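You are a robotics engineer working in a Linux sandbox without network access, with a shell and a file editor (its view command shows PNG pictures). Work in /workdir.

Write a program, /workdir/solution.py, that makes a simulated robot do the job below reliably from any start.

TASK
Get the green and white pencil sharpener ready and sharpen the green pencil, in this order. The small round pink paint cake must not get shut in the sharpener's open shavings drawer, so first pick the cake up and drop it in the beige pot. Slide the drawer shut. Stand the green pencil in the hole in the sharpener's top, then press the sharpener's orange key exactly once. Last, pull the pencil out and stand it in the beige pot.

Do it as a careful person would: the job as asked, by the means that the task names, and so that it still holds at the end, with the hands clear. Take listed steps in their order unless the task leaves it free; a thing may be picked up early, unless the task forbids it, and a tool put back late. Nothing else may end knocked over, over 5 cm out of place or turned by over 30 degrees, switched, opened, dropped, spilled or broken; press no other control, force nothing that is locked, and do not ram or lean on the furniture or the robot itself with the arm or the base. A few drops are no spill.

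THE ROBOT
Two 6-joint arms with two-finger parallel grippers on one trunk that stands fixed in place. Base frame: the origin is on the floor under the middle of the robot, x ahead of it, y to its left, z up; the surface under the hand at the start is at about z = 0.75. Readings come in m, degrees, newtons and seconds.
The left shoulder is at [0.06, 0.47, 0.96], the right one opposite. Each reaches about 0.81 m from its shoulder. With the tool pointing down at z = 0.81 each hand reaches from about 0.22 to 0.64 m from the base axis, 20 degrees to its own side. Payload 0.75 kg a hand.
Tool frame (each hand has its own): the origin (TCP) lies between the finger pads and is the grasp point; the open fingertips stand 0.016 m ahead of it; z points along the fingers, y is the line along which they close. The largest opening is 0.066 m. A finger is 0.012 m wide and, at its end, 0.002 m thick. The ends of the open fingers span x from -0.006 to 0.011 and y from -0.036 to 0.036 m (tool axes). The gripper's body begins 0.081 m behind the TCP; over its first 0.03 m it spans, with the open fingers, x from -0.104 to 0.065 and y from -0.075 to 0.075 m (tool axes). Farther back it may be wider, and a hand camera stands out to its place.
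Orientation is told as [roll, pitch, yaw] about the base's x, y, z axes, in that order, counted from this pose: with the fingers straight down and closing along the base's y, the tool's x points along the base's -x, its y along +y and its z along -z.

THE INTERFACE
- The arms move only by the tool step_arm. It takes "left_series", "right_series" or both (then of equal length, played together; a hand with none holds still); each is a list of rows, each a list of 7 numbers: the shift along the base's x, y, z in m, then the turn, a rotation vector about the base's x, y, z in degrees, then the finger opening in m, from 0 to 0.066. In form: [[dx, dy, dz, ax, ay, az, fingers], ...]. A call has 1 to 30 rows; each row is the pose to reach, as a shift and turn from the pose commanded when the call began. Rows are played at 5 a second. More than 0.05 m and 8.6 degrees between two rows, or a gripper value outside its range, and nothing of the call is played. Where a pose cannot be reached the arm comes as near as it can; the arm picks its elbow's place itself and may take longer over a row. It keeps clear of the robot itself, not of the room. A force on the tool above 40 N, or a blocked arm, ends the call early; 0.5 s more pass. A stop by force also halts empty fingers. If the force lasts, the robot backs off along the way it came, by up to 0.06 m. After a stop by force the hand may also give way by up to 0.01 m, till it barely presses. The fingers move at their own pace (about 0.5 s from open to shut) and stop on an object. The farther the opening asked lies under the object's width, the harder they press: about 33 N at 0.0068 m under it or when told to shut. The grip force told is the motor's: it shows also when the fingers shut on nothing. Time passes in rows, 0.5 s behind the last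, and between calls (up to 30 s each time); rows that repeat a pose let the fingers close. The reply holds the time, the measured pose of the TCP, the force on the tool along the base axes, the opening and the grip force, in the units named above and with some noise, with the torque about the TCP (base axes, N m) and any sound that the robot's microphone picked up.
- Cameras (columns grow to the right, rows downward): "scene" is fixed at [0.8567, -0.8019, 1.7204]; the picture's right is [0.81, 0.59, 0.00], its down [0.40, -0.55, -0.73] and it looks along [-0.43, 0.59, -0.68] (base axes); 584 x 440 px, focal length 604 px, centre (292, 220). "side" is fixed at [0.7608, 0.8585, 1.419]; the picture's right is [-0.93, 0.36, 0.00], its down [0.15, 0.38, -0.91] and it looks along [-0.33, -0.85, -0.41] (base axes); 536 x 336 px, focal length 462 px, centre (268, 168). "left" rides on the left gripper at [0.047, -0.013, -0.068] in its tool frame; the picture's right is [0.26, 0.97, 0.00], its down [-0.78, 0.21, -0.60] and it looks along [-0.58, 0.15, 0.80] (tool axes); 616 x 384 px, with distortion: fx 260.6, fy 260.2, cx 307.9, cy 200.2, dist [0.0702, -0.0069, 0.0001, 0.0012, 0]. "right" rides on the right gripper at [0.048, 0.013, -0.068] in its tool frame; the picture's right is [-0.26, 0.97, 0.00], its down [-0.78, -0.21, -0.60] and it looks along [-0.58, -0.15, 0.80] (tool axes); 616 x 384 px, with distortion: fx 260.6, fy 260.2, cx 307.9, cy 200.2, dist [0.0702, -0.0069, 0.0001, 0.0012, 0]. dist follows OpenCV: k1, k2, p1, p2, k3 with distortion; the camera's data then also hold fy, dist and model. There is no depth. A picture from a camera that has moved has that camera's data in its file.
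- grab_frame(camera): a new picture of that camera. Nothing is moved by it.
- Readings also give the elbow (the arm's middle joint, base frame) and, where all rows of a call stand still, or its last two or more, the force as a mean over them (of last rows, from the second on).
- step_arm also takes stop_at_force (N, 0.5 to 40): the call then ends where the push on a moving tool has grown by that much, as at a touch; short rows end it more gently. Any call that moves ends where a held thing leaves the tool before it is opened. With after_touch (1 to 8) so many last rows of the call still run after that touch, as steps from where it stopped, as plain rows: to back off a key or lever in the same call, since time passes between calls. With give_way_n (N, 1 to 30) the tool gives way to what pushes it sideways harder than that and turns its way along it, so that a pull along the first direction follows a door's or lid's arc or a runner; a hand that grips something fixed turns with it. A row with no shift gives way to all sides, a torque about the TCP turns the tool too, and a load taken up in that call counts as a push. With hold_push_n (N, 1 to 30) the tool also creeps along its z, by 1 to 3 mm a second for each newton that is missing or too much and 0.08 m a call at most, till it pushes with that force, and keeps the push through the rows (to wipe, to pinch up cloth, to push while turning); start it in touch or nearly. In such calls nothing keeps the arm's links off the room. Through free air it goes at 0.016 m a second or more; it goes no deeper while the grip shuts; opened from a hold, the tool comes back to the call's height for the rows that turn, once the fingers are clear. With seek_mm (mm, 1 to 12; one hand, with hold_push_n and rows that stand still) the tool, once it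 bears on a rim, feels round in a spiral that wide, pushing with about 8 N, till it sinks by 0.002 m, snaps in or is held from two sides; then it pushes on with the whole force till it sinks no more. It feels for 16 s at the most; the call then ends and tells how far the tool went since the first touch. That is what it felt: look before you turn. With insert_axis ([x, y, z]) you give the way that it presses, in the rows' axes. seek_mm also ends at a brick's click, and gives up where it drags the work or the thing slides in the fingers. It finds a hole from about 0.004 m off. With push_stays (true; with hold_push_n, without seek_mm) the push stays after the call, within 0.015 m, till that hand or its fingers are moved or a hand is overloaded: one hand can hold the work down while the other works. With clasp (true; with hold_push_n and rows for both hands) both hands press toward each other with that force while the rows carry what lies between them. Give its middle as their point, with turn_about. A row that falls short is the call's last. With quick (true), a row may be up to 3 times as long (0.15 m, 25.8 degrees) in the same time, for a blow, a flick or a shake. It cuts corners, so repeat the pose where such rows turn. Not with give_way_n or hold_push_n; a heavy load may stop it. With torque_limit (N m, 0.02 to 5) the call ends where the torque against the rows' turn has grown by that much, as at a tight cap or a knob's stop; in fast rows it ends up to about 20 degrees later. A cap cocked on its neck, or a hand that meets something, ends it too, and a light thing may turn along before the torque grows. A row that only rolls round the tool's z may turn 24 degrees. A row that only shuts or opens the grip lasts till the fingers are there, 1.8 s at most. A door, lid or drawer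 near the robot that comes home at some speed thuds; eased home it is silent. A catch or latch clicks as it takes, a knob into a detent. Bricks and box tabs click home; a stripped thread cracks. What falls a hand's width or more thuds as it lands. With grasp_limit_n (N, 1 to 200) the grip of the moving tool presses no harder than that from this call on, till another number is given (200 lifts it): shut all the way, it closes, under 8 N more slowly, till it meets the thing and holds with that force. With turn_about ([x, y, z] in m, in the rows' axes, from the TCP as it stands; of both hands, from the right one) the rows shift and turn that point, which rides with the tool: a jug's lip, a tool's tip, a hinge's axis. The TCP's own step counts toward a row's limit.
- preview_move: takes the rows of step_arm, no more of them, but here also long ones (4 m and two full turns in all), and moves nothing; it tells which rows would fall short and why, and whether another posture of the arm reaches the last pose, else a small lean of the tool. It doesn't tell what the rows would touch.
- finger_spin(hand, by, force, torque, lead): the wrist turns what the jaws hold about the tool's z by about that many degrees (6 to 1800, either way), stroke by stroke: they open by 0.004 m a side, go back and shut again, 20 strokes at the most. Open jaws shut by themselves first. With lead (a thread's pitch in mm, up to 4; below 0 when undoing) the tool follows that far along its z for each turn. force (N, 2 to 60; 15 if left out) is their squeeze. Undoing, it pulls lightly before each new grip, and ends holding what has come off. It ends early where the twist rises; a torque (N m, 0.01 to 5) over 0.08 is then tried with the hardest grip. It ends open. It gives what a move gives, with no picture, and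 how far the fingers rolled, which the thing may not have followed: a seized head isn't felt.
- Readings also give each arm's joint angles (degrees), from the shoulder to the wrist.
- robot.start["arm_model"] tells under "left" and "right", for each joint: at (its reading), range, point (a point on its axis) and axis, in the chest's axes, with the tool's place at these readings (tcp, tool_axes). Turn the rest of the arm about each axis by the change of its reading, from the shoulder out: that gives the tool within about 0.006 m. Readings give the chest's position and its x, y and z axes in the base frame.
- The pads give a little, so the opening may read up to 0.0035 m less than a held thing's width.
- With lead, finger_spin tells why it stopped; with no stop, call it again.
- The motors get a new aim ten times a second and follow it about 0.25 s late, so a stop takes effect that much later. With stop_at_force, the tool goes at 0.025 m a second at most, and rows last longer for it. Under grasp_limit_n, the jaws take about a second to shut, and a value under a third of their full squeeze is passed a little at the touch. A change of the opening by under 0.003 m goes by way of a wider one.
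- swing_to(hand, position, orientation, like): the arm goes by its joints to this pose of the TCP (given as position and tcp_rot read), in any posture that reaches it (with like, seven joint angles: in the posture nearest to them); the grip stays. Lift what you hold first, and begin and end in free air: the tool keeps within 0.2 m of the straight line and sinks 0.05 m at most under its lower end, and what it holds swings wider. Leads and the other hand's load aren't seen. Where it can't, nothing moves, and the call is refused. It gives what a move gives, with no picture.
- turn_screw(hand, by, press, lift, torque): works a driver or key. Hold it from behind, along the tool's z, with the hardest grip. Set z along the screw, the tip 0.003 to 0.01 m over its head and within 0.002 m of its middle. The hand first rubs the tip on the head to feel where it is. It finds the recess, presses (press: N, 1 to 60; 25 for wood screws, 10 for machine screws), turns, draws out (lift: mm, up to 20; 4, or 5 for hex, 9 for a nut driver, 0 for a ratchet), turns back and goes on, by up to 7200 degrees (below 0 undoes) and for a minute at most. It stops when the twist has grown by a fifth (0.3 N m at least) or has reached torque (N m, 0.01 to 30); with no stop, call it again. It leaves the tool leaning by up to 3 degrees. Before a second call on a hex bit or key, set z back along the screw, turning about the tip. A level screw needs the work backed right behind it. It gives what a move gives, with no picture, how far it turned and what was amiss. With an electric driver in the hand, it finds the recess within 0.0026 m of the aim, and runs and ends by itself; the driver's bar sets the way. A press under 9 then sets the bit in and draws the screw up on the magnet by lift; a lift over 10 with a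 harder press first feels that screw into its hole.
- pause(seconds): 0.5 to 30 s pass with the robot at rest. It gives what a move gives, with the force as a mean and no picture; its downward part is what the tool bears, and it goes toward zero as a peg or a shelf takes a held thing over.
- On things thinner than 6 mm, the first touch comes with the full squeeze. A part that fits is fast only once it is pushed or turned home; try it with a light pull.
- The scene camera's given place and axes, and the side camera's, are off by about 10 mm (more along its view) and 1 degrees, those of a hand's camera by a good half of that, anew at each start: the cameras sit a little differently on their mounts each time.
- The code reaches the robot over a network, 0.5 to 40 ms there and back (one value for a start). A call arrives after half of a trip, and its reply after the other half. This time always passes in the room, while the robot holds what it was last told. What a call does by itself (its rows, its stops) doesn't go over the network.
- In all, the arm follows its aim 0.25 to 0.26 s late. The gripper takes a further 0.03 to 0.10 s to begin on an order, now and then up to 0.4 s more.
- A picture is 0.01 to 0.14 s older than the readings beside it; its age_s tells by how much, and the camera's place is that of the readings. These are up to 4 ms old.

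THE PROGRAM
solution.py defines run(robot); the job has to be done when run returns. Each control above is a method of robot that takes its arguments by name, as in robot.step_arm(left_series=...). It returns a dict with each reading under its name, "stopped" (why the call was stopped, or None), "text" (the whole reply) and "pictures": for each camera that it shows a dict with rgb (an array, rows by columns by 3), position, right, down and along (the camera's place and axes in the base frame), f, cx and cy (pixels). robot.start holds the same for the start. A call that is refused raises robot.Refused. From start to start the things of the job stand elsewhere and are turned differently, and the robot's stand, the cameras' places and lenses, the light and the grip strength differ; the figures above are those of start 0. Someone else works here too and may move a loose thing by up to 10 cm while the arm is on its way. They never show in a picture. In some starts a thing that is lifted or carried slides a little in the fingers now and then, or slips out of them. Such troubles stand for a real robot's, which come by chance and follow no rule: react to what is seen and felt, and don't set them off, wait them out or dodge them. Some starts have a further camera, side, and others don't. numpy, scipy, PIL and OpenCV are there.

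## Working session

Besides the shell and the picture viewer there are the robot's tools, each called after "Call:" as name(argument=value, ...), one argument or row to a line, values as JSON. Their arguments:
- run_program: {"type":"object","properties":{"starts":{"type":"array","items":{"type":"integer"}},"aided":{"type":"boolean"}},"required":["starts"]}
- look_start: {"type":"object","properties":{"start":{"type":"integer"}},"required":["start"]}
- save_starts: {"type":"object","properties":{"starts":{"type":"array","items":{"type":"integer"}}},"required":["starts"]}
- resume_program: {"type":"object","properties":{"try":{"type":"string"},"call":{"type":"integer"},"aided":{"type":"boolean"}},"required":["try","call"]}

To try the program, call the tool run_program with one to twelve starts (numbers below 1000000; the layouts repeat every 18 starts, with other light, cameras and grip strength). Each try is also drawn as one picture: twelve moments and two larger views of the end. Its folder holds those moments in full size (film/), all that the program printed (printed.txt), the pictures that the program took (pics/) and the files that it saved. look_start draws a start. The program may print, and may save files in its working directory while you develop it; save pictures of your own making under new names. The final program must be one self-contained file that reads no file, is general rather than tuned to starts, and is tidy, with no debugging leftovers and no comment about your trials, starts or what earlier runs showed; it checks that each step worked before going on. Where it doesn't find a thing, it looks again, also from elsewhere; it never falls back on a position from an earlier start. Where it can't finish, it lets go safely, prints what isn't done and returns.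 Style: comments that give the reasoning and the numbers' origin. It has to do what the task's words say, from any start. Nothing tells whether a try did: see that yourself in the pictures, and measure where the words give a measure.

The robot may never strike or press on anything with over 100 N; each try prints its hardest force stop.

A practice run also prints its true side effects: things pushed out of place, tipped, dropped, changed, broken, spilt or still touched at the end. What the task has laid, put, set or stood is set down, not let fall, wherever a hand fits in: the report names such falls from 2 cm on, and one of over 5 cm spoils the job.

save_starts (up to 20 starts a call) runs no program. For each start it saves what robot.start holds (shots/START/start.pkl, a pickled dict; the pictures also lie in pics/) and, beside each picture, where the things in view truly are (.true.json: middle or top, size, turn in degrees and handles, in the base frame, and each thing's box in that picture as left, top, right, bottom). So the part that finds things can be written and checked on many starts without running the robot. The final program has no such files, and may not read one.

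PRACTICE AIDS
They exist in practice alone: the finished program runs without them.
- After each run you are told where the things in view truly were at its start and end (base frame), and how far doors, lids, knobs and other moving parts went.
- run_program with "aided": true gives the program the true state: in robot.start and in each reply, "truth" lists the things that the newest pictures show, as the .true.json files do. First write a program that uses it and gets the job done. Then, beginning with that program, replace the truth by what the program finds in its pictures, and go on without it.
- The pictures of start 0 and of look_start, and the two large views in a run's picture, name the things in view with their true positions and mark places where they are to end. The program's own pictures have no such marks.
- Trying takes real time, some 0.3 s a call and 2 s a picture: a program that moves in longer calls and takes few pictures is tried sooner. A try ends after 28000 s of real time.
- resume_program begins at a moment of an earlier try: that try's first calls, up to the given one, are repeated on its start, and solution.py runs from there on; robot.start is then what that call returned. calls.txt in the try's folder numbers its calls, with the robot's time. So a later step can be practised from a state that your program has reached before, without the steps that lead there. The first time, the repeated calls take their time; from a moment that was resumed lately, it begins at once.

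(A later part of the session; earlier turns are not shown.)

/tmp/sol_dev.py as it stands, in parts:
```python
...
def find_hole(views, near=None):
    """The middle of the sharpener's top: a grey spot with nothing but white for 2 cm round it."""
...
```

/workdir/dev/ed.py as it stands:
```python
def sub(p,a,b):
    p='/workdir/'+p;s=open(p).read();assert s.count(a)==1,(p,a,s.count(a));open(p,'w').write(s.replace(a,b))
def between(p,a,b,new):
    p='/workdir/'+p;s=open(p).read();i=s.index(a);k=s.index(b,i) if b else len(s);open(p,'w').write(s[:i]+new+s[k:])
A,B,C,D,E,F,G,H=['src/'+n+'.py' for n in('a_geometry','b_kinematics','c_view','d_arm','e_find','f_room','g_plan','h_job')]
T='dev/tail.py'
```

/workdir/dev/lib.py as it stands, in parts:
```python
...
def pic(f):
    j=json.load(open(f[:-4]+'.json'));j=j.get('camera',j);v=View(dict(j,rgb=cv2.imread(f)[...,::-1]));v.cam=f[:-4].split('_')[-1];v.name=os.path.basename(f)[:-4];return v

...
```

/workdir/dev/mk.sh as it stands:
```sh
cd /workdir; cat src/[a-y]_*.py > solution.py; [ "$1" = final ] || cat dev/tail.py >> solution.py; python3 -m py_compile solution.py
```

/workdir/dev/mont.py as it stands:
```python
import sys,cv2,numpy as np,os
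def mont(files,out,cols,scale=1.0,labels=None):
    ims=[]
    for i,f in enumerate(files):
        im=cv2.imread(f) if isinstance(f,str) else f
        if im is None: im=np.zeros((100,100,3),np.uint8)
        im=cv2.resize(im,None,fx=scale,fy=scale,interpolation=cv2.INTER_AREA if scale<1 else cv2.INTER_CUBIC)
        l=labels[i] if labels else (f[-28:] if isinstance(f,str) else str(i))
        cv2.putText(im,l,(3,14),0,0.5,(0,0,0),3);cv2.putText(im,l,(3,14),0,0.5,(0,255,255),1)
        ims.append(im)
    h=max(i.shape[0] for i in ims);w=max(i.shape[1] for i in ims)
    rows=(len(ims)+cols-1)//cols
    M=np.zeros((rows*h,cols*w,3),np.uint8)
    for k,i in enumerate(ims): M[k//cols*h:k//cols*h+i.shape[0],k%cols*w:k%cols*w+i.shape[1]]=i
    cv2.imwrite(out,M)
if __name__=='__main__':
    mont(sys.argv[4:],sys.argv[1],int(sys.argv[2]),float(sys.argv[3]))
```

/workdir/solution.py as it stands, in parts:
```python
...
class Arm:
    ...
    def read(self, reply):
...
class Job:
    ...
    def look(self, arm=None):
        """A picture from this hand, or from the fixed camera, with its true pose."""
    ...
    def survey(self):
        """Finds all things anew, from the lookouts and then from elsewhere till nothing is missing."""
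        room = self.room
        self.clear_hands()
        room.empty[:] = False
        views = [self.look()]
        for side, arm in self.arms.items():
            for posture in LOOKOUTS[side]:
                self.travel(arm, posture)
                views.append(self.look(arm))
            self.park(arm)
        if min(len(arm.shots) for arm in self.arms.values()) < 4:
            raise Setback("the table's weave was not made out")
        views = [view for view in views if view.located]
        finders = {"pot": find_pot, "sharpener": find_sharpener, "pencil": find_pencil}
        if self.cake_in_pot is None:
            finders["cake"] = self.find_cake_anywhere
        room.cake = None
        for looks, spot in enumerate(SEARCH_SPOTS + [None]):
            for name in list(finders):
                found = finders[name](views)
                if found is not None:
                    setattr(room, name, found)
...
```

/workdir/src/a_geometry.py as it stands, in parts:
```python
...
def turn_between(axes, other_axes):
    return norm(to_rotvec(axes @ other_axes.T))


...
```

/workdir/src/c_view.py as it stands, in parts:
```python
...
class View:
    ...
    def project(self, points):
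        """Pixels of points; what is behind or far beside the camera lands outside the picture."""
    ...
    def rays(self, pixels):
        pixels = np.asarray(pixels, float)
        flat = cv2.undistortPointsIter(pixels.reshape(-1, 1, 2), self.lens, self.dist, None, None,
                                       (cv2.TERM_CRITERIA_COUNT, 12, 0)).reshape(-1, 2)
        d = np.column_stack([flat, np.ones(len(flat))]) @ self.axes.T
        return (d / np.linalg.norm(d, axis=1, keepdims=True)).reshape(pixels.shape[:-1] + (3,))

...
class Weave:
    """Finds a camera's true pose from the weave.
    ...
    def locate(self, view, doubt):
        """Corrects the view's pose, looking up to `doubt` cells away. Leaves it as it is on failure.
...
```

View /tmp/a.png

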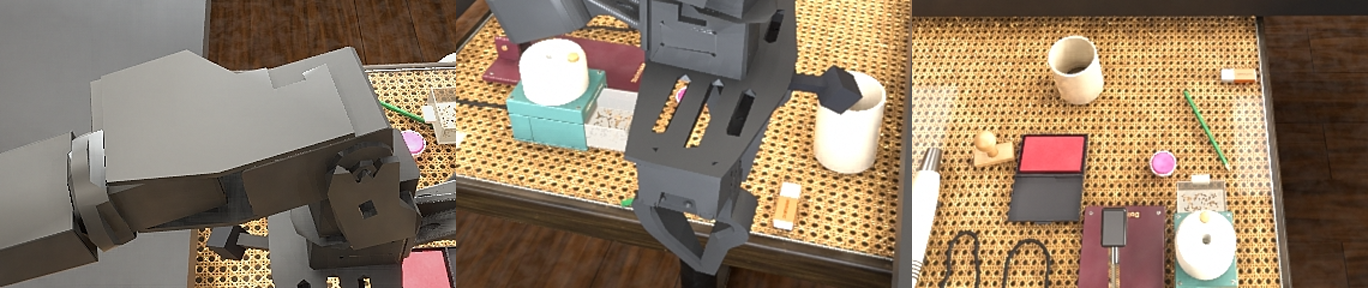

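```bash
cd /workdir && cp solution.py dev/final_v1.py && python3 - <<'E'
exec(open('/workdir/dev/ed.py').read())
sub(H,'''        views = [self.look()]
        for side, arm''','''        views = []
        for side, arm''')
sub(H,'''        views = [view for view in views if view.located]
''','''        # The fixed camera comes last: it is far off and an arm may hide much from it, so it would begin a poor map.
        views = [view for view in views + [self.look()] if view.located]
''')
E
sh dev/mk.sh final; awk 'length>120' solution.py; grep -n -A22 "def survey" solution.py; diff dev/final_v1.py solution.py | wc -l
```

```text
1437:    def survey(self):
1438-        """Finds all things anew, from the lookouts and then from elsewhere till nothing is missing."""
1439-        room = self.room
1440-        self.clear_hands()
1441-        room.empty[:] = False
1442-        views = []
1443-        for side, arm in self.arms.items():
1444-            for posture in LOOKOUTS[side]:
1445-                self.travel(arm, posture)
1446-                views.append(self.look(arm))
1447-            self.park(arm)
1448-        if min(len(arm.shots) for arm in self.arms.values()) < 4:
1449-            raise Setback("the table's weave was not made out")
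1450-        # The fixed camera comes last: it is far off and an arm may hide much from it, so it would begin a poor map.
1451-        views = [view for view in views + [self.look()] if view.located]
1452-        finders = {"pot": find_pot, "sharpener": find_sharpener, "pencil": find_pencil}
1453-        if self.cake_in_pot is None:
1454-            finders["cake"] = self.find_cake_anywhere
1455-        room.cake = None
1456-        for looks, spot in enumerate(SEARCH_SPOTS + [None]):
1457-            for name in list(finders):
1458-                found = finders[name](views)
1459-                if found is not None:
9
```

Call:
run_program(
  starts=[314159,229],
)

```text
start 314159: the program ran to its end; ended at 633 s after 285 calls; force stops 0; side effects: none; picture: runs/039_start314159/film.png
truly, at the start (base frame, m): rose paint cake middle [0.462, -0.058, 0.756], turned -90.0 degrees; brush pot middle [0.245, -0.01, 0.8], turned 40.0 degrees; shavings drawer middle [0.54, 0.028, 0.772], slid to 0.054 (shut 0.0, open 0.055); coloured pencil middle [0.419, 0.095, 0.753], turned -146.0 degrees; sharpener hole top [0.614, 0.03, 0.823], turned -89.0 degrees; sharpener key middle [0.586, 0.029, 0.867], slid to -0.0 (shut 0.0, open 0.003); ink pad middle [0.449, -0.215, 0.756], turned -90.0 degrees; rubber stamp middle [0.45, -0.31, 0.789], turned -78.0 degrees; ink pad lid middle [0.521, -0.215, 0.753], turned to 180.0 degrees (shut 0.0, open 180.0); eraser middle [0.3, 0.1, 0.756], turned -90.0 degrees; embosser lever middle [0.649, -0.09, 0.846], turned to -24.0 degrees (shut -24.0, open 1.0); electric pencil sharpener middle [0.614, 0.03, 0.808], turned -89.0 degrees; card embosser middle [0.65, -0.09, 0.775], turned -90.0 degrees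; dryer switch middle [0.59, -0.4, 0.805], slid to 0.0 (shut 0.0, open 0.01); craft dryer middle [0.555, -0.4, 0.776], turned 180.0 degrees
truly, at the end (base frame, m): rose paint cake middle [0.249, -0.013, 0.762], turned -69.0 degrees; brush pot middle [0.245, -0.01, 0.8], turned 40.0 degrees; shavings drawer middle [0.594, 0.029, 0.772], slid to 0.0 (shut 0.0, open 0.055); coloured pencil middle [0.245, -0.024, 0.825], turned 89.0 degrees; sharpener hole top [0.614, 0.03, 0.823], turned -89.0 degrees; sharpener key middle [0.586, 0.029, 0.867], slid to -0.0 (shut 0.0, open 0.003); rubber stamp middle [0.45, -0.31, 0.789], turned -78.0 degrees; dryer switch middle [0.59, -0.4, 0.805], slid to 0.0 (shut 0.0, open 0.01); blank watercolour card middle [0.51, -0.503, 0.75], turned -83.0 degrees; craft dryer middle [0.555, -0.4, 0.776], turned 180.0 degrees; ink pad middle [0.449, -0.215, 0.756], turned -90.0 degrees; blank watercolour card middle [0.498, -0.625, 0.75], turned -93.0 degrees
truly, parts that move: shavings drawer slides from 0 (shut) to 55 (open) mm: 54 at the start, 0 to 54 on the way, 0 at the end; sharpener key slides from 0 (shut) to 3 (open) mm: -0 at the start, -0 to 3 on the way, -0 at the end; ink pad lid turns from 0 (shut) to 180 (open) degrees: 180 at the start, 180 to 180 on the way, 180 at the end; embosser lever turns from -24 (shut) to 1 (open) degrees: -24 at the start, -24 to -24 on the way, -24 at the end; dryer switch slides from 0 (shut) to 10 (open) mm: 0 at the start, 0 to 0 on the way, 0 at the end
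setback: a thing is no longer where it was
setback: a thing is no longer where it was
done

start 229: the program ran to its end; ended at 445 s after 212 calls; force stops 0; side effects: none; picture: runs/039_start229/film.png
truly, at the start (base frame, m): rose paint cake middle [0.47, -0.056, 0.756], turned -167.0 degrees; brush pot middle [0.259, -0.101, 0.8], turned 26.0 degrees; shavings drawer middle [0.54, -0.021, 0.772], slid to 0.0541 (shut 0.0, open 0.055); coloured pencil middle [0.441, 0.023, 0.753], turned 147.0 degrees; sharpener hole top [0.613, -0.02, 0.823], turned -89.0 degrees; sharpener key middle [0.585, -0.02, 0.867], slid to -0.0 (shut 0.0, open 0.003); eraser middle [0.3, 0.05, 0.756], turned -90.0 degrees; electric pencil sharpener middle [0.613, -0.02, 0.808], turned -89.0 degrees; ink pad middle [0.449, -0.265, 0.756], turned -90.0 degrees; rubber stamp middle [0.45, -0.36, 0.789], turned -78.0 degrees; ink pad lid middle [0.521, -0.265, 0.753], turned to 180.0 degrees (shut 0.0, open 180.0); embosser lever middle [0.649, -0.14, 0.846], turned to -24.0 degrees (shut -24.0, open 1.0)
truly, at the end (base frame, m): rose paint cake middle [0.259, -0.102, 0.762], turned -147.0 degrees; brush pot middle [0.259, -0.101, 0.8], turned 26.0 degrees; shavings drawer middle [0.594, -0.02, 0.772], slid to 0.0 (shut 0.0, open 0.055); coloured pencil middle [0.254, -0.088, 0.826], turned -75.0 degrees; sharpener hole top [0.613, -0.02, 0.823], turned -89.0 degrees; sharpener key middle [0.585, -0.02, 0.867], slid to -0.0 (shut 0.0, open 0.003); rubber stamp middle [0.45, -0.36, 0.789], turned -78.0 degrees; ink pad middle [0.449, -0.265, 0.756], turned -90.0 degrees; dryer switch middle [0.59, -0.45, 0.805], slid to 0.0 (shut 0.0, open 0.01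); craft dryer middle [0.555, -0.45, 0.776], turned 180.0 degrees; blank watercolour card middle [0.51, -0.553, 0.75], turned -83.0 degrees; ink pad lid middle [0.521, -0.265, 0.753], turned to 180.0 degrees (shut 0.0, open 180.0)
truly, parts that move: shavings drawer slides from 0 (shut) to 55 (open) mm: 54.1 at the start, 0 to 54.1 on the way, 0 at the end; sharpener key slides from 0 (shut) to 3 (open) mm: -0 at the start, -0 to 3 on the way, -0 at the end; ink pad lid turns from 0 (shut) to 180 (open) degrees: 180 at the start, 180 to 180 on the way, 180 at the end; embosser lever turns from -24 (shut) to 1 (open) degrees: -24 at the start, -24 to -24 on the way, -24 at the end; dryer switch slides from 0 (shut) to 10 (open) mm: 0 at the start, 0 to 0 on the way, 0 at the end
done
```

```bash
cd /workdir && ls runs/039_start314159/pics | grep png | tr '\n' ' ' | sed 's/.png//g'; python3 - <<'E'
import cv2,glob,numpy as np,os
fs=sorted(glob.glob('/workdir/runs/039_start314159/pics/*.png'))[4:]
# the last hand picture before each survey, and the survey's scene picture
names=[os.path.basename(f)[:-4] for f in fs]
idx=[i for i in range(len(fs)-11) if [n[4:] for n in names[i:i+12]]==['right']*6+['left']*5+['scene']]
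print();print([names[i] for i in idx])
ims=[]
for i in idx:
    for f in ([fs[i-2],fs[i-1]] if i else [])+[fs[i+11]]:
        im=cv2.resize(cv2.imread(f),(410,280),interpolation=cv2.INTER_AREA);cv2.putText(im,os.path.basename(f),(4,14),0,0.5,(0,255,255),1);ims.append(im)
ims=[ims[0]*0]*2+ims
cv2.imwrite('/tmp/a.png',np.vstack([np.hstack(ims[k:k+3]) for k in range(0,len(ims),3)]))
E
```

```text
000_left 000_right 000_scene 000_side 014_right 017_right 019_right 023_right 026_right 029_right 033_left 036_left 038_left 042_left 045_left 047_scene 053_right 065_scene 073_right 080_left 081_scene 091_right 094_right 096_right 100_right 102_right 105_right 108_left 111_left 113_left 117_left 119_left 121_scene 125_left 126_scene 143_left 144_scene 147_left 157_right 159_right 161_right 165_right 167_right 169_right 173_left 175_left 177_left 181_left 183_left 185_scene 188_left 206_right 209_right 210_scene 218_right 221_right 222_scene 232_right 233_scene 238_left 239_scene 251_left 255_left 256_scene 259_left 278_right 279_scene 282_right 292_right 293_scene 297_right 306_left 310_left 311_scene 
['014_right', '091_right', '157_right']
```

View /tmp/a.png

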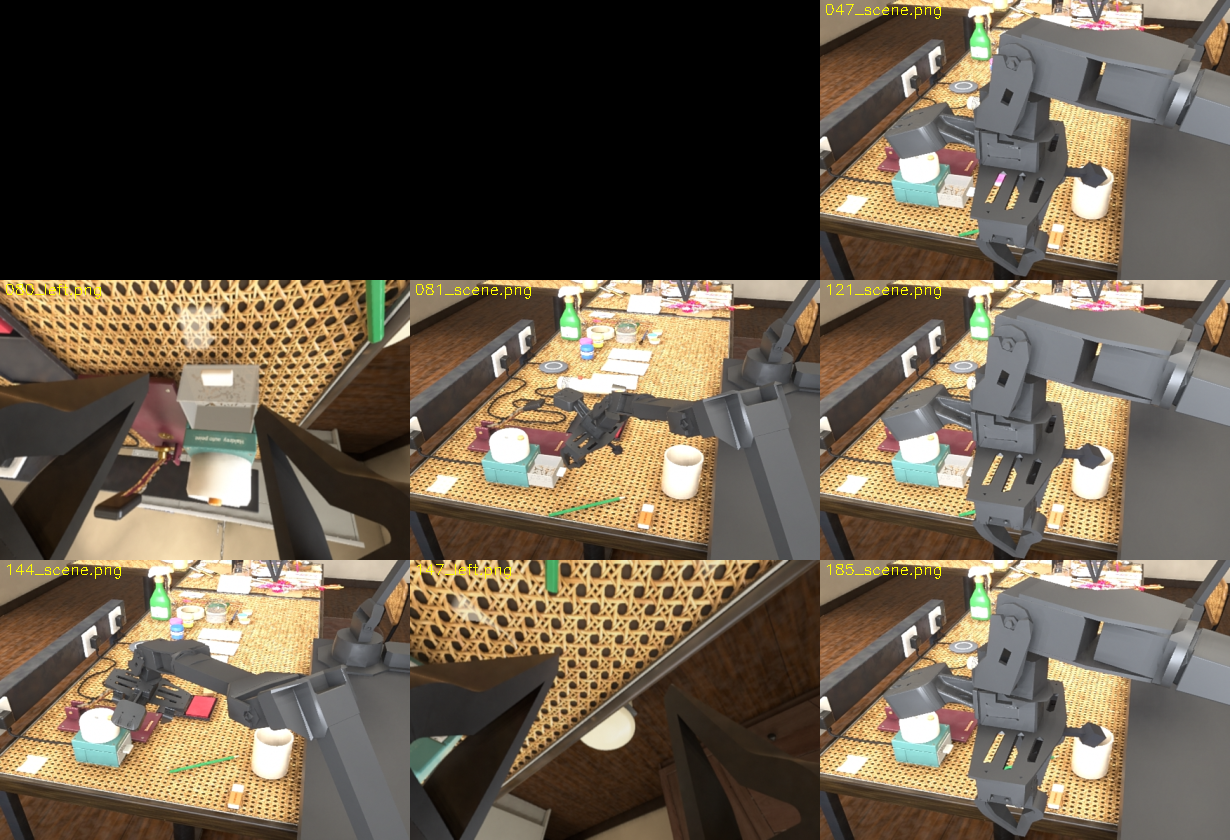

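```bash
cd /workdir && cat > dev/t52.py <<'E'
exec(open('/workdir/dev/lib.py').read())
for d in sys.argv[1:]:
    fs=[f for f in sorted(glob.glob(d+'/pics/*.png')) if not os.path.basename(f).startswith('000')]
    W=Weave();V=[]
    for f in [f for f in fs[:12] if 'scene' not in f]:
        v=pic(f)
        if W.locate(v,5):V.append(v)
    hole=find_hole(V);print(d,'hole',hole);first=None
    for f in [f for f in fs if 'scene' in f][:7]:
        v=pic(f);P=W.prints.copy();ok=W.locate(v,5);W.prints=P
        if not ok:print(v.name,'no');continue
        first=first or v
        # where the ray of the first pose through the hole's pixel meets the top
        r=first.rays(v.project(hole));off=first.pos+r*((hole[2]-first.pos[2])/r[2])-hole
        own=find_hole([v],hole);u=pic(f);u.pos,u.axes=first.pos,first.axes;own1=find_hole([u],hole)
        print(v.name,'cells',v.bare.sum(),'dpos',((v.pos-first.pos)*1e3).round(),'turn %.2f'%turn_between(v.axes,first.axes),'off',(off*1e3).round(1),'hole',None if own is None else ((own-hole)*1e3).round(1)[:2],None if own1 is None else ((own1-hole)*1e3).round(1)[:2])
E
python3 dev/t52.py runs/039_start314159 runs/039_start229
```

```text
runs/039_start314159 hole [0.6062 0.0303 0.866 ]
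047_scene cells 468 dpos [0. 0. 0.] turn 0.00 off [ 0. -0.  0.] hole None None
065_scene cells 395 dpos [-0. -0.  0.] turn 0.03 off [ 0. -0.  0.] hole None None
081_scene cells 701 dpos [ 0. -0. -0.] turn 0.01 off [-0.  0.  0.] hole [-0.  -0.4] None
121_scene cells 467 dpos [ 0. -0.  0.] turn 0.01 off [-0. -0.  0.] hole None None
126_scene cells 700 dpos [ 0.  0. -0.] turn 0.01 off [-0.  0.  0.] hole None None
144_scene cells 664 dpos [-0.  0. -0.] turn 0.03 off [ 0.  -0.1  0. ] hole [1.6 0.8] [1.6 0.4]
185_scene cells 498 dpos [0. 0. 0.] turn 0.01 off [-0.1 -0.   0. ] hole None None
runs/039_start229 hole [ 0.6129 -0.0222  0.866 ]
047_scene cells 214 dpos [0. 0. 0.] turn 0.00 off [0. 0. 0.] hole [-0.9 -0.2] [-0.9 -0.2]
067_scene cells 607 dpos [0. 0. 1.] turn 0.06 off [-0.  -0.2  0. ] hole [-0.9  0.2] [-0.9 -0.2]
082_scene cells 559 dpos [-0.  0.  1.] turn 0.06 off [ 0.1 -0.2  0. ] hole [-0.9  0.2] [-0.9 -0.2]
102_scene cells 549 dpos [-0.  0.  1.] turn 0.07 off [ 0.  -0.2  0. ] hole [-0.5 -0.6] [-0.5 -0.6]
132_scene cells 591 dpos [0. 0. 1.] turn 0.06 off [-0.  -0.2  0. ] hole [-0.9  0.3] [-1.  -0.1]
143_scene cells 386 dpos [0. 1. 1.] turn 0.09 off [ 0.1 -0.3  0. ] hole None None
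165_scene cells 383 dpos [0. 1. 1.] turn 0.09 off [ 0.  -0.2  0. ] hole None None
```

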